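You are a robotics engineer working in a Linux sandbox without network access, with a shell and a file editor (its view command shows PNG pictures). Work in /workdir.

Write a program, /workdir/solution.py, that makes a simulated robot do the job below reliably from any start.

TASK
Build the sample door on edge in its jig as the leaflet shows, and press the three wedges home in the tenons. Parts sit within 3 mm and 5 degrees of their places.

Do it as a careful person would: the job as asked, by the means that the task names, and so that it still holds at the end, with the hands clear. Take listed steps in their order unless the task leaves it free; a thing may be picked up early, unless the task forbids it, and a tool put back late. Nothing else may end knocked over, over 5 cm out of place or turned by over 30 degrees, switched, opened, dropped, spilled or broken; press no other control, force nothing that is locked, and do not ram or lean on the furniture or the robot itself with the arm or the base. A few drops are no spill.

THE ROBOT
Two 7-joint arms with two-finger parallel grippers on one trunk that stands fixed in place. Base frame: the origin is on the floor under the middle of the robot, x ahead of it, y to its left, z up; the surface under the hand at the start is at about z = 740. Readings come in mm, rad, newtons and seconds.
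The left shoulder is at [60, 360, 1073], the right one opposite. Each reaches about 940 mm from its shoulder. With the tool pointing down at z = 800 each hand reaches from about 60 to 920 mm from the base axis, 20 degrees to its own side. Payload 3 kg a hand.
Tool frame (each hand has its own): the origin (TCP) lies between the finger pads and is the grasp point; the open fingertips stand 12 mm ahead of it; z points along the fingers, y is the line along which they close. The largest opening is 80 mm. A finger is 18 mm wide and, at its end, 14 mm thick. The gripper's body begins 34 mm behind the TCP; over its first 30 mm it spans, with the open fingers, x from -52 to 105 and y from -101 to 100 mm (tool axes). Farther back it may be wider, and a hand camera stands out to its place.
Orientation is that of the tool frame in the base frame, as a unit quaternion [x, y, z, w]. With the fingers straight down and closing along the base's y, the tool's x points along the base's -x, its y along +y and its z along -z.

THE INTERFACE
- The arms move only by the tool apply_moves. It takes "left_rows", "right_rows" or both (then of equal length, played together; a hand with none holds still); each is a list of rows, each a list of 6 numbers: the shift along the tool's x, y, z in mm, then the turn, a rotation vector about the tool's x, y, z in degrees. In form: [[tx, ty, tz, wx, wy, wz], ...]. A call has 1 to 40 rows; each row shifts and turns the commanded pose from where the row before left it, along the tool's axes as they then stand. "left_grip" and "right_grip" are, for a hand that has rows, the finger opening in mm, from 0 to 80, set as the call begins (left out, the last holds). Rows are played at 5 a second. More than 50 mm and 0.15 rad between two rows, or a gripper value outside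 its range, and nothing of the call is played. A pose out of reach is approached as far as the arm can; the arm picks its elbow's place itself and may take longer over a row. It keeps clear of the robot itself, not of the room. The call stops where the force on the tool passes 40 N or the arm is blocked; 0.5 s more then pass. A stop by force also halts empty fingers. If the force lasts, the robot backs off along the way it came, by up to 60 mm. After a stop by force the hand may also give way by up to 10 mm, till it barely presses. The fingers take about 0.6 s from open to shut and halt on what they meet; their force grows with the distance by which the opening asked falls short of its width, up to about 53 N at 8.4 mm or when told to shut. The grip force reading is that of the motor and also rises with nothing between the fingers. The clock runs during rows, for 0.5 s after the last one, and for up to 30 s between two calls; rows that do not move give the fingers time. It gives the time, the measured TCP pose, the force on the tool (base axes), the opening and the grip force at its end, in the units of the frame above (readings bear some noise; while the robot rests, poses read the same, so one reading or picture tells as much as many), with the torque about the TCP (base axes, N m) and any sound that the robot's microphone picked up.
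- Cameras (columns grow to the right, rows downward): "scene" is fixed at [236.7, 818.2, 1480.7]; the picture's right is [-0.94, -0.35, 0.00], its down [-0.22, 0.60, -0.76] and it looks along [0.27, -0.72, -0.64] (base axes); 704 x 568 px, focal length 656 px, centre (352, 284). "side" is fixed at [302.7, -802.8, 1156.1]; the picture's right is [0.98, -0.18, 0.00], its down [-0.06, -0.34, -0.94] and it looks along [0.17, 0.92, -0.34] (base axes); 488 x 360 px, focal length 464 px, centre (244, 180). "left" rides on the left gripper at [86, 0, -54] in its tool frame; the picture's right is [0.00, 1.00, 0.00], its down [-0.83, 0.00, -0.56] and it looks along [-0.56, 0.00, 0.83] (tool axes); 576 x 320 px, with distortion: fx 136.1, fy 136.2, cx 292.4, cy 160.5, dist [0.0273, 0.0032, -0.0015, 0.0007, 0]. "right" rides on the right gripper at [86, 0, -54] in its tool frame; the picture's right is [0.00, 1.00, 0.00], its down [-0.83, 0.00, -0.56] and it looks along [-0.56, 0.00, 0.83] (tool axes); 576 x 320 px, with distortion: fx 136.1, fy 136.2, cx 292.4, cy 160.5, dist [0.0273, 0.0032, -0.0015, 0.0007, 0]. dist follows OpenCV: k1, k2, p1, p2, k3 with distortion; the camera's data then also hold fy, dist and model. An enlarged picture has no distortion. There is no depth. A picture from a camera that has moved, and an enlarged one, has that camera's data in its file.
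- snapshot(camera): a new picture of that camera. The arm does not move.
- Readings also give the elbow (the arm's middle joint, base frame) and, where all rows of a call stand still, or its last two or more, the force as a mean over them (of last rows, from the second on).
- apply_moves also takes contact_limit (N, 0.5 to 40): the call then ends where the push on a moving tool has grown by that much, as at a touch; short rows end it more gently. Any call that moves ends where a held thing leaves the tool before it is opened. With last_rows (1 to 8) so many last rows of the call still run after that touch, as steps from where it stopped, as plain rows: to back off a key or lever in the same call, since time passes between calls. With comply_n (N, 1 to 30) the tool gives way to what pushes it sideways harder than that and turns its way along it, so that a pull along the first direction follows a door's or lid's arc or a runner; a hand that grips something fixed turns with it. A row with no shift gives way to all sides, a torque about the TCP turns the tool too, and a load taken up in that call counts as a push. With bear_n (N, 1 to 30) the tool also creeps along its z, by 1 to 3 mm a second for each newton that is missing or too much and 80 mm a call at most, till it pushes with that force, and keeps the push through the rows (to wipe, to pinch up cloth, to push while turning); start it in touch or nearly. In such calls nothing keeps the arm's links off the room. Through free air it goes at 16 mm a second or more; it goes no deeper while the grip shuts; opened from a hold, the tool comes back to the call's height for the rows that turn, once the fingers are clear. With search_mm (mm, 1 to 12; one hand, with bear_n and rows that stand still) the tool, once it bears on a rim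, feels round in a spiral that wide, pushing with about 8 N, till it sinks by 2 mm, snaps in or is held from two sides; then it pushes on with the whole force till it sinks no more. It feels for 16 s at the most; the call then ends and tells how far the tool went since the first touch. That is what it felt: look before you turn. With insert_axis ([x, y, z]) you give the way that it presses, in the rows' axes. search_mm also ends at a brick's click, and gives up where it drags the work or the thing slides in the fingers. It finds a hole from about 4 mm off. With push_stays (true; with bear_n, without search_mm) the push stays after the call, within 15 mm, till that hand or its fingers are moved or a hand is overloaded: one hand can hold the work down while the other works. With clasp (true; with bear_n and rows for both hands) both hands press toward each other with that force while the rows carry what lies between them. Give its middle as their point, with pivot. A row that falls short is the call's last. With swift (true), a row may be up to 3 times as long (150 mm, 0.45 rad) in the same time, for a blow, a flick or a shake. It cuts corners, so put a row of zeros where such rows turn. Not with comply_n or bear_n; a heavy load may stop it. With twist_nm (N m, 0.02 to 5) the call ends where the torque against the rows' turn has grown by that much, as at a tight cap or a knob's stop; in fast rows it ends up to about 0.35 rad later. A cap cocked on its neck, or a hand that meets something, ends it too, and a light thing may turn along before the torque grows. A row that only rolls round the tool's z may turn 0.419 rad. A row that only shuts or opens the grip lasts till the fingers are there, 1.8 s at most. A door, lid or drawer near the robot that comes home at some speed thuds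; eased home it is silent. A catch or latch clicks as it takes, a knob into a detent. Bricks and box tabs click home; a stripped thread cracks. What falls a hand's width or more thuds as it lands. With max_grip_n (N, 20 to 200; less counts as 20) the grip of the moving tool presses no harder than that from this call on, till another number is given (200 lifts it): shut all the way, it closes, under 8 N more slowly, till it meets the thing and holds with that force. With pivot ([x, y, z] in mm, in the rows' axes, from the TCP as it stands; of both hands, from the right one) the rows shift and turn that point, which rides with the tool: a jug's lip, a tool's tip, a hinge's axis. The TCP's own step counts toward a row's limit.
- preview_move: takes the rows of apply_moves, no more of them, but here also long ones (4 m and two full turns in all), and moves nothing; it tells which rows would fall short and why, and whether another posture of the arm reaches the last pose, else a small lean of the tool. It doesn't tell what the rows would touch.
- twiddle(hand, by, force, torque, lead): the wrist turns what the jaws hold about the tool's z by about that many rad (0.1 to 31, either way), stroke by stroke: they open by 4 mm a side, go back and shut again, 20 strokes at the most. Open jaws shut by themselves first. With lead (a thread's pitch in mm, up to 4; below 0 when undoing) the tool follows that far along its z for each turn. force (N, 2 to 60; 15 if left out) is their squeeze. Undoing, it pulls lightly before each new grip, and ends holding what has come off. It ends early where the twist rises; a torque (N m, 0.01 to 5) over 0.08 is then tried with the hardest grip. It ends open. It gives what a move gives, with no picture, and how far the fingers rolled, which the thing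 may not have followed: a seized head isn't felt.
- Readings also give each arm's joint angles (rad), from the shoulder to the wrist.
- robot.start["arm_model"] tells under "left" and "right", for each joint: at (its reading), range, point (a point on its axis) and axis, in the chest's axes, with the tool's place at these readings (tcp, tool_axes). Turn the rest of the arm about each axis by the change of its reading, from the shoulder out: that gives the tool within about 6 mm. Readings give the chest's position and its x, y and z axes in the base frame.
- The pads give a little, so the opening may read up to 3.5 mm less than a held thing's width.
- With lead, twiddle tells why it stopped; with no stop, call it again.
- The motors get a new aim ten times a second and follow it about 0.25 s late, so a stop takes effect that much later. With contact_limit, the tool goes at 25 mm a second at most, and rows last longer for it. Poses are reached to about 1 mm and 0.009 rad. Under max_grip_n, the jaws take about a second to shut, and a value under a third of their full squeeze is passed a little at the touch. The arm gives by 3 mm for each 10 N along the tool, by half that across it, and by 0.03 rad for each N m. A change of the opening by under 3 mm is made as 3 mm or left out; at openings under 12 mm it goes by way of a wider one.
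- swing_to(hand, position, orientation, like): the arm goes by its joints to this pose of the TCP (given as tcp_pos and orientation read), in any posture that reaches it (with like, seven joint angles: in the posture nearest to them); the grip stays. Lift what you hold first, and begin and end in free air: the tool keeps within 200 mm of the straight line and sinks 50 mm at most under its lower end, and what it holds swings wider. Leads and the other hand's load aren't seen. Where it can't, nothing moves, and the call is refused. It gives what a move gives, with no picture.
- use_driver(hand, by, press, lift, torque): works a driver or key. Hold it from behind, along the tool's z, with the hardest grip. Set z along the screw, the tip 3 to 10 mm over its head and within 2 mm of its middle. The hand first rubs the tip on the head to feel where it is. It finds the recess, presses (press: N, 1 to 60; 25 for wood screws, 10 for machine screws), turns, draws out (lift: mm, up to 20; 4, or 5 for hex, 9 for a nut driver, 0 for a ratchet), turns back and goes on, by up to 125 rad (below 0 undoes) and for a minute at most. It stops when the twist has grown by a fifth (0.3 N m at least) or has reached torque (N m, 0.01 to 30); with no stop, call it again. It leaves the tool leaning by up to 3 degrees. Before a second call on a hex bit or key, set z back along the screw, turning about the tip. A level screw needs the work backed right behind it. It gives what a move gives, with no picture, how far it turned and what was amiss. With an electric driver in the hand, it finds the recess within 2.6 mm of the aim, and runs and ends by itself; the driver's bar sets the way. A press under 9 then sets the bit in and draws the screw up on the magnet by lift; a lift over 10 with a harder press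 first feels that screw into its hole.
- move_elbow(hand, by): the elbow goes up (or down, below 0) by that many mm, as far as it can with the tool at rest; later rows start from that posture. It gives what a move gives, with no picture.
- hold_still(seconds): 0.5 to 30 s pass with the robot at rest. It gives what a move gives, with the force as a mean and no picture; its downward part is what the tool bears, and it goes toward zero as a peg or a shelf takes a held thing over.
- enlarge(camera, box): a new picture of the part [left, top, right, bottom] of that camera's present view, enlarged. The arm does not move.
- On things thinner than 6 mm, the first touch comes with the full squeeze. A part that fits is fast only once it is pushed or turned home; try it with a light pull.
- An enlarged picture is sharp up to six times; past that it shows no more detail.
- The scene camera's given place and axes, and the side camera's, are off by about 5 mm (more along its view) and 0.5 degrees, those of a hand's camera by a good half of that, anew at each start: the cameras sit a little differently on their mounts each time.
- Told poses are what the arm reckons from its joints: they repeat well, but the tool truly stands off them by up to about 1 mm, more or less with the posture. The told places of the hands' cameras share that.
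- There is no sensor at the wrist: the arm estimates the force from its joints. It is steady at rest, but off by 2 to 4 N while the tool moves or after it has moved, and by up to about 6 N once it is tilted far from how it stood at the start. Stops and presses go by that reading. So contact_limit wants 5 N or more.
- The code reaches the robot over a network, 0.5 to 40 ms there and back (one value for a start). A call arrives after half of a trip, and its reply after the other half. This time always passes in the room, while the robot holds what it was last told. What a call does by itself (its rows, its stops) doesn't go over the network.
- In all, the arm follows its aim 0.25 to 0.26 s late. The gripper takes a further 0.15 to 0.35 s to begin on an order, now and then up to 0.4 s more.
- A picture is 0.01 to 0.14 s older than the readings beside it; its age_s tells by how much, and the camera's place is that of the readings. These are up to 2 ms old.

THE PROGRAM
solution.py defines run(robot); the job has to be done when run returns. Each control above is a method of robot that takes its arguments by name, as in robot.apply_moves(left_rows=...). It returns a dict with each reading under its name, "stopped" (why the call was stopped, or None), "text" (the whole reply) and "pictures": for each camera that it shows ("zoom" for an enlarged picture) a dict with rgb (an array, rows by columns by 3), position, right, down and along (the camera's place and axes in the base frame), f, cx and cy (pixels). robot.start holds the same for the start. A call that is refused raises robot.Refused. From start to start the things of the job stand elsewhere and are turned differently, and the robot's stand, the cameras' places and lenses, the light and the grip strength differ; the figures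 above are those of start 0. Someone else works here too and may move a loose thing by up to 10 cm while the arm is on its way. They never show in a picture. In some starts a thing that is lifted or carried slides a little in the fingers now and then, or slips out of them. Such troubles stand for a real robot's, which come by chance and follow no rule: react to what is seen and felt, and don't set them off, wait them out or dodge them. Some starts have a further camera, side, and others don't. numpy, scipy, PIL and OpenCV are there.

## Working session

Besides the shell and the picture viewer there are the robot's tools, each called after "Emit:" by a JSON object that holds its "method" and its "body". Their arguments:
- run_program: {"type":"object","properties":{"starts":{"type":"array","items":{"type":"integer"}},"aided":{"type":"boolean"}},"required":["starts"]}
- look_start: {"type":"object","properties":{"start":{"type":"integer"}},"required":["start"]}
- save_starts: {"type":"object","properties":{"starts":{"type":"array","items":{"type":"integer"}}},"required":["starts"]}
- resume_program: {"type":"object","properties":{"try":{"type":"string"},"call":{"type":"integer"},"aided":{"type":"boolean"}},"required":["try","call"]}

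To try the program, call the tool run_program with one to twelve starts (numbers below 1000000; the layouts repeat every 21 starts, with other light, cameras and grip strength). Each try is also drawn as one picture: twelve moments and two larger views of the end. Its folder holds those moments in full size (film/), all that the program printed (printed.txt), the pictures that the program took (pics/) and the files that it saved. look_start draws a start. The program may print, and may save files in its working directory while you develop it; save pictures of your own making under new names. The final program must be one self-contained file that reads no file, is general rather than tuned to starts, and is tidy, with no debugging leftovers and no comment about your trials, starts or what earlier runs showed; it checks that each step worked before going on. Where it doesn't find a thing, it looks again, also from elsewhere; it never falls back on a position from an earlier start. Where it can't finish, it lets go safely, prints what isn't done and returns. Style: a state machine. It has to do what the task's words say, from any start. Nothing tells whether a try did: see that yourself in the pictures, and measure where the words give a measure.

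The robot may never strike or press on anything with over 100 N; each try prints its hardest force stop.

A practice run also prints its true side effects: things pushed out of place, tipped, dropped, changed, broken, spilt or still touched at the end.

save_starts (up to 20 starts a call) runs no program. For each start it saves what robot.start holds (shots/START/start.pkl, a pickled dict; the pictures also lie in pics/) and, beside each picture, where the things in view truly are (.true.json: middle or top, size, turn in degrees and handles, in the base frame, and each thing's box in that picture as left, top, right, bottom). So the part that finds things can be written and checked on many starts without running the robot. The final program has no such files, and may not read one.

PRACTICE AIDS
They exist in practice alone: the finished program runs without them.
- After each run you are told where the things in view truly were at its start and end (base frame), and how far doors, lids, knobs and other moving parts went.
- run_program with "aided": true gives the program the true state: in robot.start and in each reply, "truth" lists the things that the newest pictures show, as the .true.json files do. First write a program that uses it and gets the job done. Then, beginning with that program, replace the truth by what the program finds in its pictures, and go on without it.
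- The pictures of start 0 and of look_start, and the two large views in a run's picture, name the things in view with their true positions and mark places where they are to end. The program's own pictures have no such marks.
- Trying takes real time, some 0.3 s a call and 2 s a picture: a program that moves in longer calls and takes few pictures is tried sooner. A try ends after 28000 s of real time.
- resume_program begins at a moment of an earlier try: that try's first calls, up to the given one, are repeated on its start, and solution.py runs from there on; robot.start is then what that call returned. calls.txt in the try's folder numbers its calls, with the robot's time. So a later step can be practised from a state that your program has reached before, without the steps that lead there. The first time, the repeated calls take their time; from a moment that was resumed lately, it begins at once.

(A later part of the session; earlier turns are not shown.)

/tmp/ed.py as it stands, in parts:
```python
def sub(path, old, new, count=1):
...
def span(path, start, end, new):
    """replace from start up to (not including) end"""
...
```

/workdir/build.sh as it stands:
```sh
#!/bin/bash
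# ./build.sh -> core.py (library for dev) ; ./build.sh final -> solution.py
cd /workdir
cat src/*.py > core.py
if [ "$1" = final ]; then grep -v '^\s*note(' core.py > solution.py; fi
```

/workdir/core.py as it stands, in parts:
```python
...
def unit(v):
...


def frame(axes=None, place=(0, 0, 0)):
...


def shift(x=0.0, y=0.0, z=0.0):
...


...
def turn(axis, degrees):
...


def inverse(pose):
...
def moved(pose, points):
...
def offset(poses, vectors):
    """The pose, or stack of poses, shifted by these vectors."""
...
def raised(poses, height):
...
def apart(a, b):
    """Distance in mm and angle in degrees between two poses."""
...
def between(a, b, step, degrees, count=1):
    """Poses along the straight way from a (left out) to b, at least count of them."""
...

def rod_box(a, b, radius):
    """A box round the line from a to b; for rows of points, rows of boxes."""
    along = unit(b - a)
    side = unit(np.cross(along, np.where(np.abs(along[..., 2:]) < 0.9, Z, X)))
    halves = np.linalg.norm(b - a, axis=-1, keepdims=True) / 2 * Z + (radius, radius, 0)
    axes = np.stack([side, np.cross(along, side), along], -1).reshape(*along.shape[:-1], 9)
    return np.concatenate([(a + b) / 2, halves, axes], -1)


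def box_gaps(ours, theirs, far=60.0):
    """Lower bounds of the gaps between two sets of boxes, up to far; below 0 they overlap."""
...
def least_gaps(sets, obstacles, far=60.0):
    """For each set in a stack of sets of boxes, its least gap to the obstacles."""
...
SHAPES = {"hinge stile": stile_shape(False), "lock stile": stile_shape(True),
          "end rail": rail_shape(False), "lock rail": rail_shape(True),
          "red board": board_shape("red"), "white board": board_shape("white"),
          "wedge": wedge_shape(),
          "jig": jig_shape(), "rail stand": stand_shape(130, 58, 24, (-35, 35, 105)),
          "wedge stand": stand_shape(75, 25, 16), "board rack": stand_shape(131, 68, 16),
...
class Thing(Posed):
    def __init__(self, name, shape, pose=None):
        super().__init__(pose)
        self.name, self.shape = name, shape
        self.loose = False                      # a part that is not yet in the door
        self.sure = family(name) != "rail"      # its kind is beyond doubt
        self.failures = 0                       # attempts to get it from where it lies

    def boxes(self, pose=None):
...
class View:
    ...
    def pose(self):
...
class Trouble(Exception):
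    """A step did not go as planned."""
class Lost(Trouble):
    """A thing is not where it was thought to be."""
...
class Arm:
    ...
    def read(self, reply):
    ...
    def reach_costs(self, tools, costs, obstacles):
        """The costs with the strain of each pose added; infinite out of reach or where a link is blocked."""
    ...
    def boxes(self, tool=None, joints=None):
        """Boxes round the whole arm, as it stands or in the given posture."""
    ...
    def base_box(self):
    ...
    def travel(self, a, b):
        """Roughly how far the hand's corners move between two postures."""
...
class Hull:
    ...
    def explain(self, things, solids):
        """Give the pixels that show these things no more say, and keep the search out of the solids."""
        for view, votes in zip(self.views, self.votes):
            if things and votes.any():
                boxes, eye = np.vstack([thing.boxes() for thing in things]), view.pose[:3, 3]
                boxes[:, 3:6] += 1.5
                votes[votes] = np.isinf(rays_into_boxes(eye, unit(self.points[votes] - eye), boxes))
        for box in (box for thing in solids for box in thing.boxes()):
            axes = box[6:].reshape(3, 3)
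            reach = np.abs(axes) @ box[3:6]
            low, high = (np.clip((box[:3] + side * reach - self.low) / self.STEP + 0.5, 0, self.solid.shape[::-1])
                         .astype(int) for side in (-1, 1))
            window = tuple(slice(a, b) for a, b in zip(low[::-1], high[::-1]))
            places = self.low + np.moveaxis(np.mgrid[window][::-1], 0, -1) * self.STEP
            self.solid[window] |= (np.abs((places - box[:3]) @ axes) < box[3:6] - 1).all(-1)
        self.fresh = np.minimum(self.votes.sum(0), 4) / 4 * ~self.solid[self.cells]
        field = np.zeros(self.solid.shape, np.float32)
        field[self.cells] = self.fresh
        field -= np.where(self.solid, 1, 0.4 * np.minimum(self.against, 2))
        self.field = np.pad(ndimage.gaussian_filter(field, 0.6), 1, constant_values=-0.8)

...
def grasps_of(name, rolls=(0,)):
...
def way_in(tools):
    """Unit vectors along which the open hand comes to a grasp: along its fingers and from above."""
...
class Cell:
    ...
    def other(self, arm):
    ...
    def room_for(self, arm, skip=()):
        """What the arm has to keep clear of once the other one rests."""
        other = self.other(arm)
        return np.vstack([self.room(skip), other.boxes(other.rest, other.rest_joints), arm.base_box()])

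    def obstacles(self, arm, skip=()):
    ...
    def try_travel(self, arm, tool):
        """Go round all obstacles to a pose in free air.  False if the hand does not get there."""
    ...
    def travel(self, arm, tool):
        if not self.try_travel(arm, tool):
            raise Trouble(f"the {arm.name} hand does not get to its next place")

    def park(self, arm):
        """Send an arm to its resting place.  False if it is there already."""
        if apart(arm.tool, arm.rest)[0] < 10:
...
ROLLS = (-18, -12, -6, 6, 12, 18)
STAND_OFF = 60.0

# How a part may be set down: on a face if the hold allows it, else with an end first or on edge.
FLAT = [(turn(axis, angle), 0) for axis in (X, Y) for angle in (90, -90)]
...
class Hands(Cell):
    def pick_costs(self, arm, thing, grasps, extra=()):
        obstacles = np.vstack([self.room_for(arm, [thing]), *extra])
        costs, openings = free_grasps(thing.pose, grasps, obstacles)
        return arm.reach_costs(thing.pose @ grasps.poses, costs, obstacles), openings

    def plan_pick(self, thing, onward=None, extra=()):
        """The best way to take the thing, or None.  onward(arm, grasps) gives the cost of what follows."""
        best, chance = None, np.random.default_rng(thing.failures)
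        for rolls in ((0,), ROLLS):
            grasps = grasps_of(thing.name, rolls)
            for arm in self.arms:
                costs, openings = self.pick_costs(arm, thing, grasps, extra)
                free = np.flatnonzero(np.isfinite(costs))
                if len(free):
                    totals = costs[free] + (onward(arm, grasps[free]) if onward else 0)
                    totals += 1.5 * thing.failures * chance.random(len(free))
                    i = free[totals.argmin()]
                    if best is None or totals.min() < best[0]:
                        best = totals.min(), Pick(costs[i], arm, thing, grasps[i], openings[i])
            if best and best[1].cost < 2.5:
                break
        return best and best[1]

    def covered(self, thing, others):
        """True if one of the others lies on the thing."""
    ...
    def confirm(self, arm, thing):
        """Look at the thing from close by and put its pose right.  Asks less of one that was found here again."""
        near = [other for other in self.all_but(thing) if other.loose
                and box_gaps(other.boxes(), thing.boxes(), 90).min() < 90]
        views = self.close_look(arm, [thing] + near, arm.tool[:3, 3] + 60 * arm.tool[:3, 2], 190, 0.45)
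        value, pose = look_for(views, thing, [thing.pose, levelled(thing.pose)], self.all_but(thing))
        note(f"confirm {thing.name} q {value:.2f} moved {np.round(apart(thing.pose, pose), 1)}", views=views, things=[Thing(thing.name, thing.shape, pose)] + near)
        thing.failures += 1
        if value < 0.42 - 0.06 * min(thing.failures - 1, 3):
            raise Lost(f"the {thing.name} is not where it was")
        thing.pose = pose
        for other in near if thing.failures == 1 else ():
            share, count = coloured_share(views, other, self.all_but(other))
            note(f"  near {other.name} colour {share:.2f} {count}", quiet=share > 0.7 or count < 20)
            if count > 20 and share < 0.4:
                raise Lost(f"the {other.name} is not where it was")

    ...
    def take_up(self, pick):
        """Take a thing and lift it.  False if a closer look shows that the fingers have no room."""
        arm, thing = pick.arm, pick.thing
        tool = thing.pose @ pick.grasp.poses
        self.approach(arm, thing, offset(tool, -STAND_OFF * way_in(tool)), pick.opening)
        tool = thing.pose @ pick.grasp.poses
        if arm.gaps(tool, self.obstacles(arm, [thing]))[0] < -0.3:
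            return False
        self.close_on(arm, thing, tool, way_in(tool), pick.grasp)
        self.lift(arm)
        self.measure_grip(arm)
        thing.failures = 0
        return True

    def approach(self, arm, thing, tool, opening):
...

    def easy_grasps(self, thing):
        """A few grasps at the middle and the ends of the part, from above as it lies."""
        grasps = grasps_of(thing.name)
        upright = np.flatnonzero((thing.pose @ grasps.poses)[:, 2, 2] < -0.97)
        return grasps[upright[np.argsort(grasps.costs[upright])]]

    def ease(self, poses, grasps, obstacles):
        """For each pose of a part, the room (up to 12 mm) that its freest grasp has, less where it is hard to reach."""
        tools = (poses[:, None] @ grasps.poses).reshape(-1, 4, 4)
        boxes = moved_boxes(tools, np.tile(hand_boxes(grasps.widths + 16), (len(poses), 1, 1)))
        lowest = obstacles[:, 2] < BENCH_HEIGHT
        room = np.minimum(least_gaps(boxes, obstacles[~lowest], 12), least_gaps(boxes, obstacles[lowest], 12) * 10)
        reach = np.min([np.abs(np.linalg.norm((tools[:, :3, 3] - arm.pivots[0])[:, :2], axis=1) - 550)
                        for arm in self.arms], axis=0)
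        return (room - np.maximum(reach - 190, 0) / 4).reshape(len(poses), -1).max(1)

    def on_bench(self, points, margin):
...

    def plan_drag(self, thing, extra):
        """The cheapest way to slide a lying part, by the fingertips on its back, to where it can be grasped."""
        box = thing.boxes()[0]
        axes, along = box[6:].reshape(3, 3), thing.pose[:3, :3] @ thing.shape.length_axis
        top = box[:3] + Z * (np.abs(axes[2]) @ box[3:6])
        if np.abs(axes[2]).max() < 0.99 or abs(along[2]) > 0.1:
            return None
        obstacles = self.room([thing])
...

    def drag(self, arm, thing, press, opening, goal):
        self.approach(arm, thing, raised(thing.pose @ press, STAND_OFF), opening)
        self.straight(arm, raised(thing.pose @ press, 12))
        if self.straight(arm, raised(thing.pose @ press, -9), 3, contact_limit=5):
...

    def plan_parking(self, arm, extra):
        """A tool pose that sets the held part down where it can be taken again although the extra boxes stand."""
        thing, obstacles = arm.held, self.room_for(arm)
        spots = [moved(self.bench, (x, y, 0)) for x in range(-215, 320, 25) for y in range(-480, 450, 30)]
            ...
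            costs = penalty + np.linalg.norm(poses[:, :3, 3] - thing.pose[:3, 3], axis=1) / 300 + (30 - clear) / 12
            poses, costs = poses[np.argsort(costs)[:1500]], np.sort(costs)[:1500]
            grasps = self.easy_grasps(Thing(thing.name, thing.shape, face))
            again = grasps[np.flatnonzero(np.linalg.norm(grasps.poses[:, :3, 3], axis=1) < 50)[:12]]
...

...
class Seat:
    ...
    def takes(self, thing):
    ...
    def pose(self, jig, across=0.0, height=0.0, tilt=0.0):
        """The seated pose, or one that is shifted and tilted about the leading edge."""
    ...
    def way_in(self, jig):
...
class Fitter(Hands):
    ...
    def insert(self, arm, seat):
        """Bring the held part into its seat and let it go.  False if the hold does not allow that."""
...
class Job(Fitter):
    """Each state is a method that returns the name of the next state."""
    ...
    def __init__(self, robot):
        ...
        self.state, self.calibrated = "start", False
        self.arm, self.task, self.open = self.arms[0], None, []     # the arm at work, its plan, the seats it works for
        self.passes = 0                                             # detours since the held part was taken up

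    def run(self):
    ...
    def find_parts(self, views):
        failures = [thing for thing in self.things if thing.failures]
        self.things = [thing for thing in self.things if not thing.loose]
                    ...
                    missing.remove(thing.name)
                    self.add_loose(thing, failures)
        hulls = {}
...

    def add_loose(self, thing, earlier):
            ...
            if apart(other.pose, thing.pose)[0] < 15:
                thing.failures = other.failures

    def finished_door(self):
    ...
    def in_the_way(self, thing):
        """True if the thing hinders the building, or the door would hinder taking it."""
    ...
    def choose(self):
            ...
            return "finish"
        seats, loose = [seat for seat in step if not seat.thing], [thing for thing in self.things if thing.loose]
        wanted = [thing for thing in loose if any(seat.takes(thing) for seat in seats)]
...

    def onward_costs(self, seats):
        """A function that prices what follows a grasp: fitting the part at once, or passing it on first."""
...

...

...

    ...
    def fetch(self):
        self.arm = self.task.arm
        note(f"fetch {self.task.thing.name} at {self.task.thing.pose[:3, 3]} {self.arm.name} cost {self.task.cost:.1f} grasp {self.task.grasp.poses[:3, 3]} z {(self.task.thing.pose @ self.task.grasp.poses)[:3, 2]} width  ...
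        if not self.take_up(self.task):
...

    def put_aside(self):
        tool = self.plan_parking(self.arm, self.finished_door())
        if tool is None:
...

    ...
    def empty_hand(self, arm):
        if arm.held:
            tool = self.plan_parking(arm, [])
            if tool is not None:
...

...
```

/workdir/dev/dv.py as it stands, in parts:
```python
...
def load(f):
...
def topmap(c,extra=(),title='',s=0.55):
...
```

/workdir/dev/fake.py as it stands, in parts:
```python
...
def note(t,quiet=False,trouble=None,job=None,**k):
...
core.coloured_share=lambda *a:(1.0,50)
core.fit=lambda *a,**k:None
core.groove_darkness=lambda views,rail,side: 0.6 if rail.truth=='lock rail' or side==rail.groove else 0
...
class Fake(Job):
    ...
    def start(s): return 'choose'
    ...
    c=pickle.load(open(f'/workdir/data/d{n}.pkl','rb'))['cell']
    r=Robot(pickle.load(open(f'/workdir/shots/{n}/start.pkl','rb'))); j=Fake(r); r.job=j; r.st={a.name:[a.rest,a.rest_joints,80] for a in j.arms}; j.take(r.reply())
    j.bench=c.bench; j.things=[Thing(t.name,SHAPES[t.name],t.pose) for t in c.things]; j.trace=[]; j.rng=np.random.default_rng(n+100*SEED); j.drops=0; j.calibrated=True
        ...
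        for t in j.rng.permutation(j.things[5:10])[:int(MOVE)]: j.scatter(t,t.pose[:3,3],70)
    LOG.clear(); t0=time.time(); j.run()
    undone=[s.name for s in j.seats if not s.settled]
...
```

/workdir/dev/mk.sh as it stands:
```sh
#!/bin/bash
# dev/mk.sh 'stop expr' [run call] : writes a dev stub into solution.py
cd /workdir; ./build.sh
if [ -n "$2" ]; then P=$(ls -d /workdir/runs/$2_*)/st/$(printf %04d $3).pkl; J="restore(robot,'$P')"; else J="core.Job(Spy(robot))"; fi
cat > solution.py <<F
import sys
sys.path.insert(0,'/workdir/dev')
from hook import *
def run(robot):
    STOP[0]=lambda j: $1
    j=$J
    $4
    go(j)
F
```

```bash
cd /workdir && sed -i 's/core.fit=lambda \*a,\*\*k:None/core.fit=lambda *a,**k:None; core.station_priors=lambda v:{}/; s/max(float(l.split(.cost .)\[1\].split()\[0\]) for l in LOG if l.startswith(.fetch.))/max([0]+[float(l.split("cost ")[1].split()[0]) for l in LOG if l.startswith("fetch")])/' dev/fake.py && (OMP_NUM_THREADS=1 timeout 570 python dev/fake.py 0 1 2 3 > /tmp/f0.txt 2>&1 & OMP_NUM_THREADS=1 timeout 570 python dev/fake.py -v 4 > /tmp/f1.txt 2>&1; wait; cat /tmp/f0.txt | cut -c1-400; head -12 /tmp/f1.txt | cut -c1-300); sed -n 1,60p dev/dv.py | grep -n "def topmap" -A16
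```

```text
0 OK calls 254 cpu 54 drops 0 {'slide': 1, 'put_aside': 0, 'search': 0, 'recover': 0} passes 3 worst 1.8 []
1 OK calls 269 cpu 59 drops 0 {'slide': 0, 'put_aside': 2, 'search': 0, 'recover': 0} passes 3 worst 1.7 []
2 OK calls 275 cpu 55 drops 0 {'slide': 1, 'put_aside': 2, 'search': 0, 'recover': 0} passes 3 worst 3.3 []
3 OK calls 264 cpu 46 drops 0 {'slide': 1, 'put_aside': 1, 'search': 0, 'recover': 0} passes 3 worst 2.9 []
step hinge stile hindering [('lock rail', array([686., 150.]))]
TROUBLE the lock rail cannot be grasped
TROUBLE setting an array element with a sequence. The requested array has an inhomogeneous shape after 1 dimensions. The detected shape was (2,) + inhomogeneous part.Traceback (most recent call last):
  File "/workdir/core.py", line 2089, in run
    self.state = getattr(self, self.state)()
                 ~~~~~~~~~~~~~~~~~~~~~~~~~^^
  File "/workdir/dev/fake.py", line 53, in search
    def search(s): s.survey(STATIONS[0]); return 'choose'
                   ~~~~~~~~^^^^^^^^^^^^^
  File "/workdir/core.py", line 1444, in survey
    if self.aim(arm, target, eyes):
       ~~~~~~~~^^^^^^^^^^^^^^^^^^^
26:def topmap(c,extra=(),title='',s=0.55):
27-    from core import moved,block,BENCH_TOP
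28-    W,H=int(1000*s),int(700*s); im=np.full((H,W,3),30,np.uint8); o=c.bench[:3,3]
29-    def px(p): return np.rint(np.c_[(520-(p[:,1]-o[1]))*s,(360-(p[:,0]-o[0]))*s]).astype(np.int32)
30-    def poly(p,col,fill=True):
31-        h=cv2.convexHull(px(p))
32-        if fill: cv2.fillConvexPoly(im,h,col)
33-        cv2.polylines(im,[h],True,(0,0,0) if fill else col,1)
34-    poly(moved(c.bench,BENCH_TOP),(50,90,60))
35-    for t in sorted(c.things,key=lambda t:t.pose[2,3]):
36-        col={'wood':(220,150,60),'grey':(120,120,130),'white':(230,230,230),'red':(190,60,50),'brown':(110,70,40)}[t.shape.colour]
37-        for p in t.shape.pieces: poly(moved(t.pose,p),col)
38-        if t.shape.colour=='wood': cv2.putText(im,'%d'%(t.pose[2,3]-740),tuple(px(t.pose[None,:3,3])[0]+(4,-8)),0,.4,(255,255,0),1)
39-    for b in extra:
40-        poly(b[:3]+block(-b[3],b[3],-b[4],b[4],-b[5],b[5])@b[6:].reshape(3,3).T,(0,255,255),False)
41-    cv2.putText(im,title,(4,16),0,.55,(255,255,255),1)
42-    return im
```

```bash
cd /workdir && sed -i 's/\[a.rest,a.rest_joints,80\]/[a.rest,a.rest_joints[0],80]/' dev/fake.py && (OMP_NUM_THREADS=1 python dev/fake.py 5 6 7 8 9 10 11 12 > /tmp/f0.txt 2>&1 &  OMP_NUM_THREADS=1 python dev/fake.py 13 14 15 16 17 18 19 > /tmp/f1.txt 2>&1; wait; cat /tmp/f0.txt /tmp/f1.txt | cut -c1-300); ls shots/4/pics shots/4
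```

```text
Traceback (most recent call last):
  File "/workdir/dev/fake.py", line 74, in <module>
    c=pickle.load(open(f'/workdir/data/d{n}.pkl','rb'))['cell']
                  ~~~~^^^^^^^^^^^^^^^^^^^^^^^^^^^^^^^^
FileNotFoundError: [Errno 2] No such file or directory: '/workdir/data/d5.pkl'
13 OK calls 264 cpu 50 drops 0 {'slide': 1, 'put_aside': 1, 'search': 0, 'recover': 0} passes 3 worst 2.5 []
14 OK calls 371 cpu 85 drops 0 {'slide': 1, 'put_aside': 3, 'search': 8, 'recover': 8} passes 3 worst 1.1 ['the left hand does not get to the red board']
15 FAIL hinge stile calls 95 cpu 32 drops 0 {'slide': 1, 'put_aside': 0, 'search': 11, 'recover': 11} passes 0 worst 0 ['the end rail cannot be grasped']
Traceback (most recent call last):
  File "/workdir/dev/fake.py", line 74, in <module>
    c=pickle.load(open(f'/workdir/data/d{n}.pkl','rb'))['cell']
                  ~~~~^^^^^^^^^^^^^^^^^^^^^^^^^^^^^^^^
FileNotFoundError: [Errno 2] No such file or directory: '/workdir/data/d16.pkl'
shots/4:
pics
start.pkl

shots/4/pics:
000_left.json
000_left.png
000_left.true.json
000_right.json
000_right.png
000_right.true.json
000_scene.json
000_scene.png
000_scene.true.json
000_side.json
000_side.png
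000_side.true.json
```

```bash
cd /workdir && ls data; ls runs | tr '\n' ' '; cat > /tmp/t.py <<'E'
exec(open('dev/dv.py').read())
sys.path.insert(0,'.'); from core import *
ims=[]
for n in (4,15,14):
    c=pickle.load(open(f'data/d{n}.pkl','rb'))['cell']
    for t in c.things: t.shape=SHAPES[t.name]
    ims.append(topmap(c,title=str(n),s=.6))
    for t in c.things[4:]: print(n,t.name,moved(inverse(c.bench),t.pose[:3,3]).round(),t.pose[2,:3].round(2))
    print(c.bench[:3,3])
cv2.imwrite('/tmp/a.png',np.vstack([np.hstack(ims[:2]),np.hstack([ims[2],ims[2]*0])])[...,::-1])
E
python /tmp/t.py
```

```text
d0.pkl
d1.pkl
d11.pkl
d12.pkl
d13.pkl
d14.pkl
d15.pkl
d17.pkl
d19.pkl
d2.pkl
d3.pkl
d4.pkl
d8.pkl
grips.pkl
j0.pkl
j12.pkl
s0.pkl
s1.pkl
s11.pkl
s12.pkl
s13.pkl
s14.pkl
s15.pkl
s17.pkl
s19.pkl
s2.pkl
s3.pkl
s4.pkl
s8.pkl
002_start3 003_start0 004_start0 005_start0 006_start0 007_start1 007_start8 008_start0 008_start11 008_start12 008_start13 008_start14 008_start15 008_start17 008_start19 008_start2 008_start3 008_start4 009_start12 010_start12 011_start12 012_start12 013_start12 014_start12 015_start12 016_start12 017_start12 018_start0 018_start13 018_start5 019_start0 020_start0 021_start0 022_start0 4 leaflet [125. -60.   4.] [0. 0. 1.]
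4 hinge stile [-90. -22.  18.] [-0.   -0.01  1.  ]
4 lock stile [-207.   -0.   18.] [-0. -0.  1.]
4 lock rail [ 80. 129.  18.] [ 1. -0.  0.]
4 end rail [ 65. 257.  35.] [-0.01  1.   -0.  ]
4 lock rail [112. 211.  23.] [ 0.   -0.99  0.17]
[606.11  20.49 738.89]
15 leaflet [124.  86.   4.] [-0. -0.  1.]
15 hinge stile [-85. -26.  18.] [-0. -0.  1.]
15 lock stile [-202.   32.   18.] [ 0. -0.  1.]
15 end rail [ 73. 126.  11.] [0.01 1.   0.  ]
15 end rail [ 93. -85.  11.] [-0.02 -1.    0.  ]
15 lock rail [-153.  144.   27.] [ 0.   -0.97  0.23]
[605.33  18.76 739.53]
14 leaflet [135.  45.   5.] [-0.  0.  1.]
14 hinge stile [-100.   35.   18.] [0.   0.01 1.  ]
14 lock stile [-159.  -13.   18.] [ 0. -0.  1.]
14 lock rail [78. 91. 25.] [-0.06 -0.98  0.19]
14 end rail [ 89. -19.  11.] [ 0.01  1.   -0.  ]
14 end rail [-62.  28.  40.] [0.03 0.96 0.29]
[456.16 -29.71 739.49]
```

View /tmp/a.png

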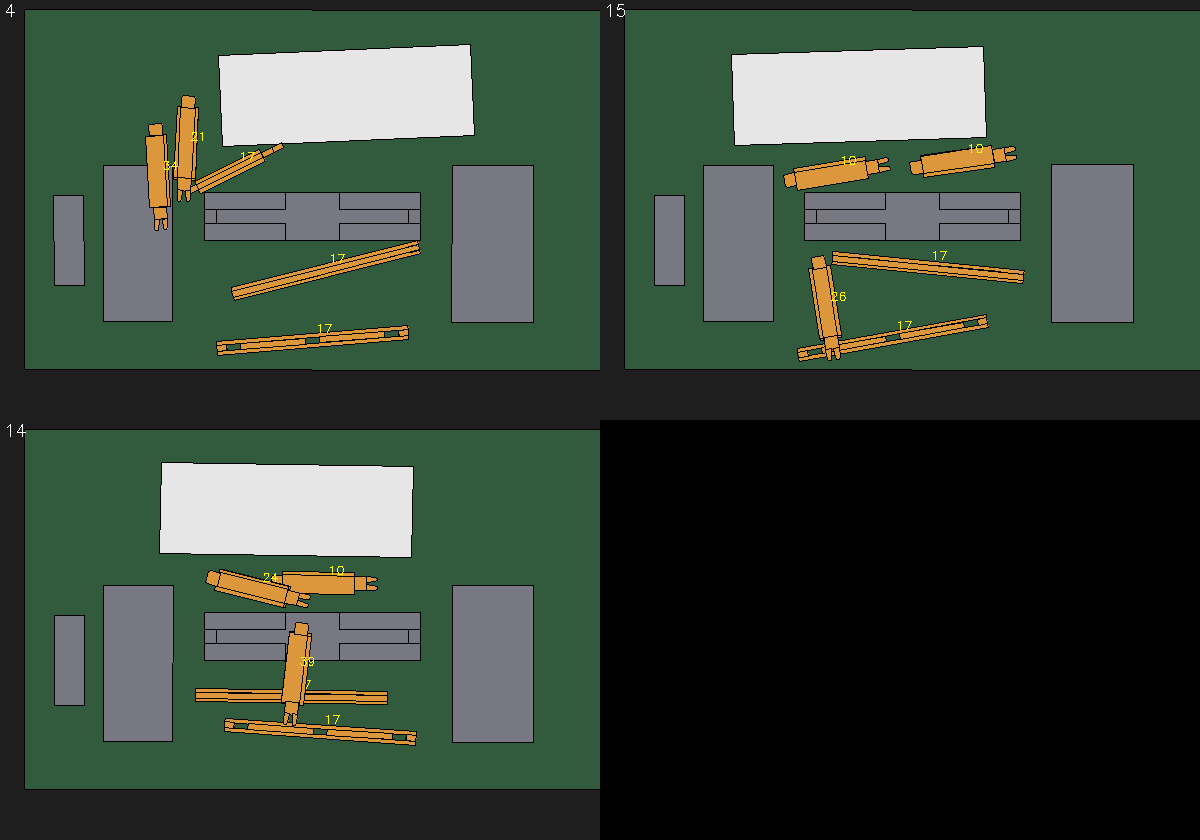

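```bash
cd /workdir && sed -i 's/^    LOG.clear(); t0=time.time(); j.run()/    LOG.clear(); t0=time.time(); j.run(); j.robot=None; j.__class__=Job; pickle.dump(j,open(f"\/tmp\/fake{n}.pkl","wb"))/' dev/fake.py && (OMP_NUM_THREADS=1 python dev/fake.py -v 15 2>&1 | head -8 &  OMP_NUM_THREADS=1 python dev/fake.py -v 14 > /tmp/f1.txt 2>&1; wait; grep -A6 "step red" /tmp/f1.txt | head -24| cut -c1-250); cat > /tmp/t.py <<'E'
import sys; sys.path.insert(0,'/workdir/dev')
from off import *
for n in (4,):
    c=pickle.load(open(f'data/d{n}.pkl','rb'))['cell']
    j=Job(type('R',(),dict(start=pickle.load(open(f'shots/{n}/start.pkl','rb')))))
    j.bench=c.bench; j.things=[Thing(t.name,SHAPES[t.name],t.pose) for t in c.things]
    loose=j.things[5:]
    for t in loose:
        p=j.plan_pick(t); print(t.name,t.pose[:3,3],j.covered(t,loose),p and p.cost,box_gaps(t.boxes(),j.things[7].boxes()).min())
E
python /tmp/t.py
```

```text
step hinge stile hindering [('end rail', array([679., 145.]))]
drag end rail by [ -3. -12.   0.] 18 deg ease -15.0 -> -12.0 left cost 0.0
step hinge stile hindering [('end rail', array([676., 133.]))]
TROUBLE the end rail cannot be grasped
step hinge stile hindering [('end rail', array([676., 133.]))]
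TROUBLE the end rail cannot be grasped
step hinge stile hindering [('end rail', array([676., 133.]))]
TROUBLE the end rail cannot be grasped
step red board hindering []
fetch red board at [ 520.9 -330.5  765.7] right cost 0.2 grasp [-16.   0.  20.] z [-0.  0. -1.] width 9.0 opening 35.0
deliver red board right options [2.2 4.3 6.3]
step red board hindering []
fetch red board at [ 344.9 -330.3  765.9] left cost 0.3 grasp [16.  0. 20.] z [-0.  0. -1.] width 9.0 opening 35.0
no way for left
TROUBLE the left hand does not get to the red board
step red board hindering []
fetch red board at [ 344.9 -330.3  765.9] left cost 0.3 grasp [16.  0. 20.] z [-0.  0. -1.] width 9.0 opening 35.0
no way for left
TROUBLE the left hand does not get to the red board
step red board hindering []
fetch red board at [ 300.9 -330.3  765.9] left cost 0.3 grasp [16.  0. 20.] z [-0.  0. -1.] width 9.0 opening 35.0
no way for left
TROUBLE the left hand does not get to the red board
step red board hindering []
fetch red board at [ 300.9 -330.3  765.9] left cost 0.3 grasp [16.  0. 20.] z [-0.  0. -1.] width 9.0 opening 35.0
no way for left
TROUBLE the left hand does not get to the red board
step red board hindering []
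fetch red board at [ 476.9 -330.4  765.7] right cost 0.4 grasp [-16.   0.  20.] z [-0.  0. -1.] width 9.0 opening 35.0
deliver red board right options [2.2 4.3 6.3]
step white board hindering []
fetch white board at [ 388.9 -330.4  765.8] left cost 0.5 grasp [16.   0.  23.5] z [-0.  0. -1.] width 9.0 opening 35.0
hinge stile [515.72  -1.54 757.1 ] False 0.01765298661031106 60.0
lock stile [399.53  20.35 757.04] False 0.027065301521319456 60.0
lock rail [685.92 149.56 757.22] True 6.072705885770936 -22.000000147529757
end rail [671.74 277.32 774.22] False 0.5366456996875855 27.228383505446914
lock rail [718.79 231.2  761.83] False None 0.08765242686211695
```

```bash
cd /workdir && python - <<'E'
import sys; sys.path.insert(0,'/workdir/dev'); sys.dont_write_bytecode=True
from ed import *
sub(V,"""        self.failures = 0                       # attempts to get it from where it lies
""","""        self.attempts = []                      # the arms that have tried to get it from where it lies
""")
sub(H,"""        best, chance = None, np.random.default_rng(thing.failures)
""","""        best, chance = None, np.random.default_rng(len(thing.attempts))
""")
sub(H,"totals += 1.5 * thing.failures * chance.random(len(free))","totals += thing.attempts.count(arm.name) * (0.5 + 2 * chance.random(len(free)))")
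sub(H,"""        thing.failures += 1
        if value < 0.42 - 0.06 * min(thing.failures - 1, 3):""","""        if value < 0.48 - 0.06 * min(len(thing.attempts), 4):""")
sub(H,"near if thing.failures == 1 else ()","near if len(thing.attempts) == 1 else ()")
sub(H,"thing.failures = 0\n","thing.attempts = []\n")
sub(H,"""        if not self.try_travel(arm, tool):
            thing.failures += 1
            raise Trouble(f"the {arm.name} hand does not get to the {thing.name}")
        self.confirm(arm, thing)
""","""        thing.attempts.append(arm.name)
        self.travel(arm, tool)
        self.confirm(arm, thing)
""")
sub(J,"failures = [thing for thing in self.things if thing.failures]","tried = [thing for thing in self.things if thing.attempts]")
sub(J,"self.add_loose(thing, failures)","self.add_loose(thing, tried)",2)
sub(J,"thing.failures = other.failures","thing.attempts = other.attempts")
sub(C,"""        return np.vstack([self.room(skip), other.boxes(other.rest, other.rest_joints), arm.base_box()])
""","""        resting = grown(other.boxes(raised(other.rest, -50), other.rest_joints), 20)
        return np.vstack([self.room(skip), resting, arm.base_box()])
""")
sub(G,"""def rod_box(a, b, radius):""","""def grown(boxes, margin):
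    return boxes + np.r_[np.zeros(3), np.full(3, margin), np.zeros(9)]


def rod_box(a, b, radius):""")
sub(F,"""                boxes, eye = np.vstack([thing.boxes() for thing in things]), view.pose[:3, 3]
                boxes[:, 3:6] += 1.5
""","""                boxes, eye = grown(np.vstack([thing.boxes() for thing in things]), 1.5), view.pose[:3, 3]
""")
sub(H,"STAND_OFF = 60.0\n","STAND_OFF = 60.0\nEASY = 3.5      # the highest cost of a grasp that is taken without making room first\n")
span(H,"    def plan_drag(self, thing, extra):","    def drag(self, arm",'''    def slides(self, thing, top):
        """The moves about its top that bring a lying part to more room, best first, with nothing in their way."""
        obstacles, lifted = self.room([thing]), raised(thing.pose, 2.5)
        sideways = (0, -12, 12, -30, 30, -55, 55, -85, 85, -120, 120, -170, 170, -230, 230)
        moves = np.array([shift(*(top + (x, y, 0))) @ turn(Z, yaw) @ shift(*-top)
                          for x, y, yaw in itertools.product(range(-120, 121, 6), sideways, range(-48, 49, 6))])
        moves = moves[self.on_bench((moves @ thing.pose)[:, :3, 3], 45)
                      & (least_gaps(thing.boxes(moves @ lifted), obstacles, 5) > 1.5)]
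        if not len(moves):
            return moves
        least = min(box_gaps(thing.boxes(lifted), obstacles).min(), 2) - 0.5
        paths = np.array([between(lifted, move @ lifted, 1e9, 1e9, 8) for move in moves]).reshape(-1, 4, 4)
        moves = moves[least_gaps(thing.boxes(paths), obstacles, 5).reshape(-1, 8).min(1) > least]
        poses = np.concatenate([moves @ thing.pose, thing.pose[None]])
        ease = self.ease(poses, self.easy_grasps(thing), obstacles)
        sizes = np.array([np.dot(apart(pose, thing.pose), (1, 1.5)) for pose in poses])
        gain = (ease - ease[-1] - sizes / 25)[:-1]
        return moves[np.argsort(-gain)[:(gain > 0).sum()]]

    def plan_drag(self, thing, needed):
        """A way to slide a lying part, by the fingertips on its back, to where a grasp costs no more than needed."""
        box = thing.boxes()[0]
        axes, along = box[6:].reshape(3, 3), thing.pose[:3, :3] @ thing.shape.length_axis
        if np.abs(axes[2]).max() < 0.99 or abs(along[2]) > 0.1:
            return None
        top, along = box[:3] + Z * (np.abs(axes[2]) @ box[3:6]), unit(along * (1, 1, 0))
        opening = float(np.clip(2 * box[3:6].max() - 45, 0, 75))
        presses = [frame(np.column_stack([np.cross(along, -Z), along, -Z]), top) @ turn(Z, yaw) @ turn(Y, tilt)
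                   @ shift(9 * np.sign(tilt), 0, -12) for tilt in (0, -15, 15, -30, 30) for yaw in (0, 180)]
        pose, tried = thing.pose, []
        for move in self.slides(thing, top)[:60]:
            if len(tried) > 5 or any(sum(apart(move @ pose, other)) < 14 for other in tried):
                continue
            options = [(np.inf, None, None)]
            for arm, press in itertools.product(self.arms, presses):
                tools = np.array([raised(press, 40), press, *between(press, move @ press, 1e9, 1e9, 4)])
                room = self.room_for(arm, [thing])
                if arm.gaps(tools, room, opening).min() > 3:
                    options.append((arm.reach_costs(tools, 4 * (1 + tools[:, 2, 2]), room).max(), arm, press))
            cost, arm, press = min(options, key=first)
            if np.isfinite(cost):
                tried.append(move @ pose)
                thing.pose = move @ pose
                pick, thing.pose = self.plan_pick(thing), pose
                if (pick.cost if pick else np.inf) <= needed:
                    note(f"drag {thing.name} by {(move @ pose - pose)[:3, 3]} {apart(move, np.eye(4))[1]:.0f} deg {arm.name} cost {cost:.1f} then {pick and pick.cost}")
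                    return arm, thing, inverse(pose) @ press, opening, move @ pose
        return None

''')
span(H,"    def easy_grasps(self, thing):","    def ease(",'''    def easy_grasps(self, thing):
        """The cheapest grasp from straight above for each place along the part and each way round."""
        grasps = grasps_of(thing.name)
        upright = np.flatnonzero((thing.pose @ grasps.poses)[:, 2, 2] < -0.97)
        grasps = grasps[upright[np.argsort(grasps.costs[upright])]]
        kinds = np.column_stack([grasps.poses[:, :3, 3] @ thing.shape.length_axis, grasps.poses[:, :3, 0]])
        return grasps[np.sort(np.unique(kinds.round(), axis=0, return_index=True)[1])]

''')
sub(H,"""    def plan_parking(self, arm, extra):
        \"\"\"A tool pose that sets the held part down where it can be taken again although the extra boxes stand.\"\"\"
""","""    def plan_parking(self, arm, extra=(), shunned=()):
        \"\"\"A tool pose that sets the held part down, or None.

        It can be taken from there again although the extra boxes stand, and lies well off the shunned things.
        \"\"\"
""")
sub(H,"""            poses, costs = poses[np.argsort(costs)[:1500]], np.sort(costs)[:1500]
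""","""            for other in shunned:
                if other is not thing and len(poses):
                    costs += (115 - least_gaps(thing.boxes(poses), other.boxes(), 115)) / 15
            poses, costs = poses[np.argsort(costs)[:1500]], np.sort(costs)[:1500]
""")
span(J,"        seats, loose = [seat for seat in step if not seat.thing]","    def onward_costs(",'''        seats = [seat for seat in step if not seat.thing]
        wanted = [thing for thing in self.loose() if any(seat.takes(thing) for seat in seats)]
        if not wanted:
            raise Lost(f"no {seats[0].name} is found")
        hindering = [thing for thing in self.loose() if thing not in wanted and self.in_the_way(thing)]
        self.targets, self.open, self.stuck = hindering or wanted, [] if hindering else seats, []
        note(f"step {seats[0].name} hindering {[(thing.name, thing.pose[:2, 3].round()) for thing in hindering]}")
        self.task = self.best_pick(self.bare(self.targets), EASY, None if hindering else self.onward_costs(seats))
        return "fetch" if self.task else "make_room"

    def loose(self):
        return [thing for thing in self.things if thing.loose]

    def bare(self, things):
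        return [thing for thing in things if not self.covered(thing, self.loose())]

    def best_pick(self, things, limit, onward=None):
        picks = [pick for pick in (self.plan_pick(thing, onward) for thing in things) if pick and pick.cost <= limit]
        return min(picks, key=lambda pick: pick.cost + len(pick.thing.attempts), default=None)

    def make_room(self):
        """No target is easy to take: clear away what lies on or beside one, slide it, or take it as it is."""
        self.stuck = list(self.targets)
        for thing in self.stuck:
            self.stuck += [other for other in self.loose() if other not in self.stuck and self.covered(thing, [other])]
        bare, boxes = self.bare(self.stuck), np.vstack([thing.boxes() for thing in self.stuck])
        gaps = {thing: box_gaps(thing.boxes(), boxes, 110).min() for thing in self.bare(self.loose())
                if thing not in self.stuck and thing.shape.colour == "wood"}
        beside = sorted((thing for thing in gaps if gaps[thing] < 100), key=gaps.get)
        ways = (("fetch", [thing for thing in bare if thing not in self.targets], EASY),
                ("fetch", [thing for thing in beside if gaps[thing] < 20], EASY), ("slide", bare, EASY),
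                ("fetch", beside, EASY), ("slide", bare, 2 * EASY), ("fetch", bare, np.inf),
                ("fetch", self.stuck, np.inf), ("slide", bare + beside, np.inf))
        for state, things, limit in ways:
            for thing in things:
                self.task = self.plan_drag(thing, limit) if state == "slide" else self.best_pick([thing], limit)
                if self.task:
                    self.open = self.open if thing in self.targets else []
                    return state
        raise Trouble(f"the {self.targets[0].name} cannot be grasped")

''')
sub(J,"""        self.arm, self.task, self.open = self.arms[0], None, []     # the arm at work, its plan, the seats it works for
        self.passes = 0                                             # detours since the held part was taken up
""","""        self.arm, self.task = self.arms[0], None    # the arm at work and its plan
        self.open = []                              # the seats it works for; none while it clears the way
        self.targets, self.stuck = [], []           # the parts to be taken next, and those that need more room
        self.passes = 0                             # detours since the held part was taken up
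""")
sub(J,"""        self.arm = self.task.arm
""","""        self.arm, self.passes = self.task.arm, 0
""")
sub(J,"self.plan_parking(self.arm, self.finished_door())","self.plan_parking(self.arm, self.finished_door(), self.stuck)")
sub(J,"self.plan_parking(arm, [])","self.plan_parking(arm)")
E
./build.sh; (OMP_NUM_THREADS=1 python dev/fake.py -v 4 2>&1 | grep -v "^deliver\|board\|wedge" | head -30 > /tmp/f0.txt &  OMP_NUM_THREADS=1 python dev/fake.py -v 15 14 2>&1 | grep -v "^deliver\|board\|wedge" | head -50 > /tmp/f1.txt; wait; cat /tmp/f0.txt /tmp/f1.txt | cut -c1-160)
```

```text
step hinge stile hindering [('lock rail', array([686., 150.]))]
fetch end rail at [671.7 277.3 774.2] left cost 0.5 grasp [ 0.  7. 61.] z [-0.  0. -1.] width 22.0 opening 48.0
step hinge stile hindering [('lock rail', array([686., 150.]))]
fetch lock rail at [718.8 231.2 761.8] left cost 0.9 grasp [ 0.  -6.1 -6.5] z [ 0.3 -0.  -0.9] width 36.0 opening 62.0
step hinge stile hindering [('lock rail', array([686., 150.]))]
fetch lock rail at [685.9 149.6 757.2] left cost 2.0 grasp [ 10.1   0.  -12.7] z [ 0.1 -0.2 -1. ] width 22.0 opening 29.0
step hinge stile hindering []
fetch hinge stile at [515.7  -1.5 757.1] left cost 0.0 grasp [0.  0.  3.5] z [ 0.  0. -1.] width 22.0 opening 48.0
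step end rail hindering []
fetch lock rail at [766.8 440.2 757.1] left cost 0.0 grasp [  3.5   0.  -35. ] z [-0.  0. -1.] width 22.0 opening 48.0
step end rail hindering []
fetch end rail at [816.7 380.2 750. ] left cost 0.9 grasp [  0.   7. -10.] z [ 0.  0. -1.] width 36.0 opening 62.0
step end rail hindering []
fetch lock rail at [841.5 290.1 750. ] left cost 1.4 grasp [ 0. -7. 38.] z [-0.  0. -1.] width 36.0 opening 62.0
step lock stile hindering []
fetch lock stile at [399.5  20.3 757. ] left cost 0.0 grasp [0.  0.  3.5] z [ 0.  0. -1.] width 22.0 opening 48.0
4 OK calls 282 cpu 60 drops 0 {'slide': 0, 'put_aside': 3, 'search': 0, 'recover': 0} passes 3 worst 2.0 []
step hinge stile hindering [('end rail', array([679., 145.]))]
fetch end rail at [698.3 -66.  750.9] right cost 1.4 grasp [ 0.  -9.1 66.2] z [-0.1  0.5 -0.9] width 22.0 opening 48.0
step hinge stile hindering [('end rail', array([679., 145.]))]
drag end rail by [  17.  -230.1    0. ] 6 deg left cost 0.0 then 1.2325983495131705
step hinge stile hindering []
fetch hinge stile at [520.   -6.9 757.8] left cost 0.0 grasp [0.  0.  3.5] z [ 0. -0. -1.] width 22.0 opening 48.0
step end rail hindering []
fetch lock rail at [452.2 162.8 766.9] left cost 0.9 grasp [  0.   -9.1 -29.8] z [ 0.3  0.  -1. ] width 36.0 opening 62.0
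step lock rail hindering []
fetch end rail at [ 790.  -251.4  750.7] right cost 1.1 grasp [  0.  -7. -80.] z [ 0. -0. -1.] width 22.0 opening 48.0
step lock rail hindering []
fetch end rail at [695.7 -85.4 750.8] right cost 1.6 grasp [ 0.   9.1 66.2] z [-0.   0.5 -0.9] width 22.0 opening 48.0
step lock stile hindering []
fetch lock stile at [403.1  51.5 757.8] left cost 0.0 grasp [-0.   0.   3.5] z [-0. -0. -1.] width 22.0 opening 48.0
15 OK calls 271 cpu 61 drops 0 {'slide': 1, 'put_aside': 1, 'search': 0, 'recover': 0} passes 4 worst 1.6 []
step hinge stile hindering [('lock rail', array([535.,  61.])), ('end rail', array([546., -49.])), ('end rail', array([394.,  -2.]))]
fetch end rail at [393.7  -2.  779.2] right cost 0.6 grasp [ 0.   3.5 61. ] z [-0.3  0.  -1. ] width 22.0 opening 48.0
step hinge stile hindering [('lock rail', array([535.,  61.])), ('end rail', array([546., -49.]))]
fetch lock rail at [534.5  61.  764.9] right cost 1.1 grasp [ 0.  -9.1 66.2] z [ 0.1  0.3 -0.9] width 22.0 opening 48.0
step hinge stile hindering [('end rail', array([546., -49.]))]
drag end rail by [   0. -120.    0.] 0 deg right cost 0.0 then 1.0386872642188525
step hinge stile hindering [('end rail', array([ 546., -169.]))]
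fetch end rail at [ 545.5 -169.   750.9] left cost 1.1 grasp [ 0.  7. 61.] z [ 0.  0. -1.] width 22.0 opening 48.0
step hinge stile hindering []
fetch hinge stile at [355.8   5.1 757.6] right cost 0.5 grasp [20.  0. 16.] z [ 0. -0. -1.] width 22.0 opening 48.0
step end rail hindering []
fetch end rail at [591.3 360.2 750.6] left cost 0.9 grasp [  0.   7. -10.] z [ 0.  0. -1.] width 36.0 opening 62.0
step end rail hindering []
fetch end rail at [241.2 120.4 750.4] right cost 1.0 grasp [ 0.  7. 15.] z [ 0. -0. -1.] width 36.0 opening 62.0
step end rail hindering []
fetch lock rail at [ 641.1 -329.8  750.5] right cost 1.2 grasp [ 0. -7. 15.] z [-0.  0. -1.] width 36.0 opening 62.0
step lock stile hindering []
fetch lock stile at [297.5 -42.7 757.7] left cost 0.0 grasp [-0.   0.   3.5] z [-0. -0. -1.] width 22.0 opening 48.0
TROUBLE the left hand does not get to its next place
14 OK calls 307 cpu 64 drops 0 {'slide': 1, 'put_aside': 3, 'search': 1, 'recover': 1} passes 3 worst 1.6 ['the left hand does not get to its next place']
```

```bash
cd /workdir && OMP_NUM_THREADS=1 python dev/fake.py -v 14 2>&1 | grep -B4 -A3 TROUBLE | cut -c1-250; dev/mk.sh False
```

```text
fetch wedge at [416.1 376.  762.1] right cost 0.7 grasp [-2.7  0.  18.1] z [ 0.   0.3 -1. ] width 8.6 opening 34.6
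deliver wedge right options [0.1 inf 4.4]
step wedge hindering []
fetch wedge at [368.1 376.  762.1] left cost 1.6 grasp [ 1.8  0.  14.8] z [ 0.  -0.3 -1. ] width 8.6 opening 34.6
TROUBLE the left hand does not get to its next place
step wedge hindering []
fetch wedge at [368.1 376.  762.1] right cost 1.4 grasp [-3.5  0.  19.1] z [ 0.   0.5 -0.9] width 8.6 opening 34.6
deliver wedge right options [0.6 inf 4.4]
```

```bash
cd /workdir && python - <<'E'
import sys; sys.path.insert(0,'/workdir/dev'); sys.dont_write_bytecode=True
from ed import *
sub(H,"""        self.approach(arm, thing, offset(tool, -STAND_OFF * way_in(tool)), pick.opening)
""","""        if not self.approach(arm, thing, offset(tool, -STAND_OFF * way_in(tool)), pick.opening):
            return False
""")
sub(H,"False if a closer look shows that the fingers have no room.","False if the hand does not get there or turns out to have no room.")
sub(H,"""        self.travel(arm, tool)
        self.confirm(arm, thing)
""","""        if not self.try_travel(arm, tool):
            return False
        self.confirm(arm, thing)
        return True
""")
sub(H,"""        self.approach(arm, thing, raised(thing.pose @ press, STAND_OFF), opening)
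""","""        if not self.approach(arm, thing, raised(thing.pose @ press, STAND_OFF), opening):
            return
""")
sub(H,"""        return arm.reach_costs(thing.pose @ grasps.poses, costs, obstacles), openings
""","""        tools = thing.pose @ grasps.poses
        costs = arm.reach_costs(tools, costs, obstacles)
        before = offset(tools, -STAND_OFF * way_in(tools))
        return np.where(np.isfinite(arm.reach_costs(before, costs, obstacles)), costs, np.inf), openings
""")
sub(H,"options.append((arm.reach_costs(tools, 4 * (1 + tools[:, 2, 2]), room).max(), arm, press))","""cost = arm.reach_costs(tools, 4 * (1 + tools[:, 2, 2]), room).max()
                    options.append((cost + thing.attempts.count(arm.name), arm, press))""")
sub(H,"raised(press, 40), press,","raised(press, STAND_OFF), press,")
E
dev/mk.sh False; (OMP_NUM_THREADS=1 nice python dev/fake.py -d 0.2 0 1 2 3 8 11 12 13 14 17 19 > /tmp/f0.txt 2>&1 &)
```

```text
(no output)
```

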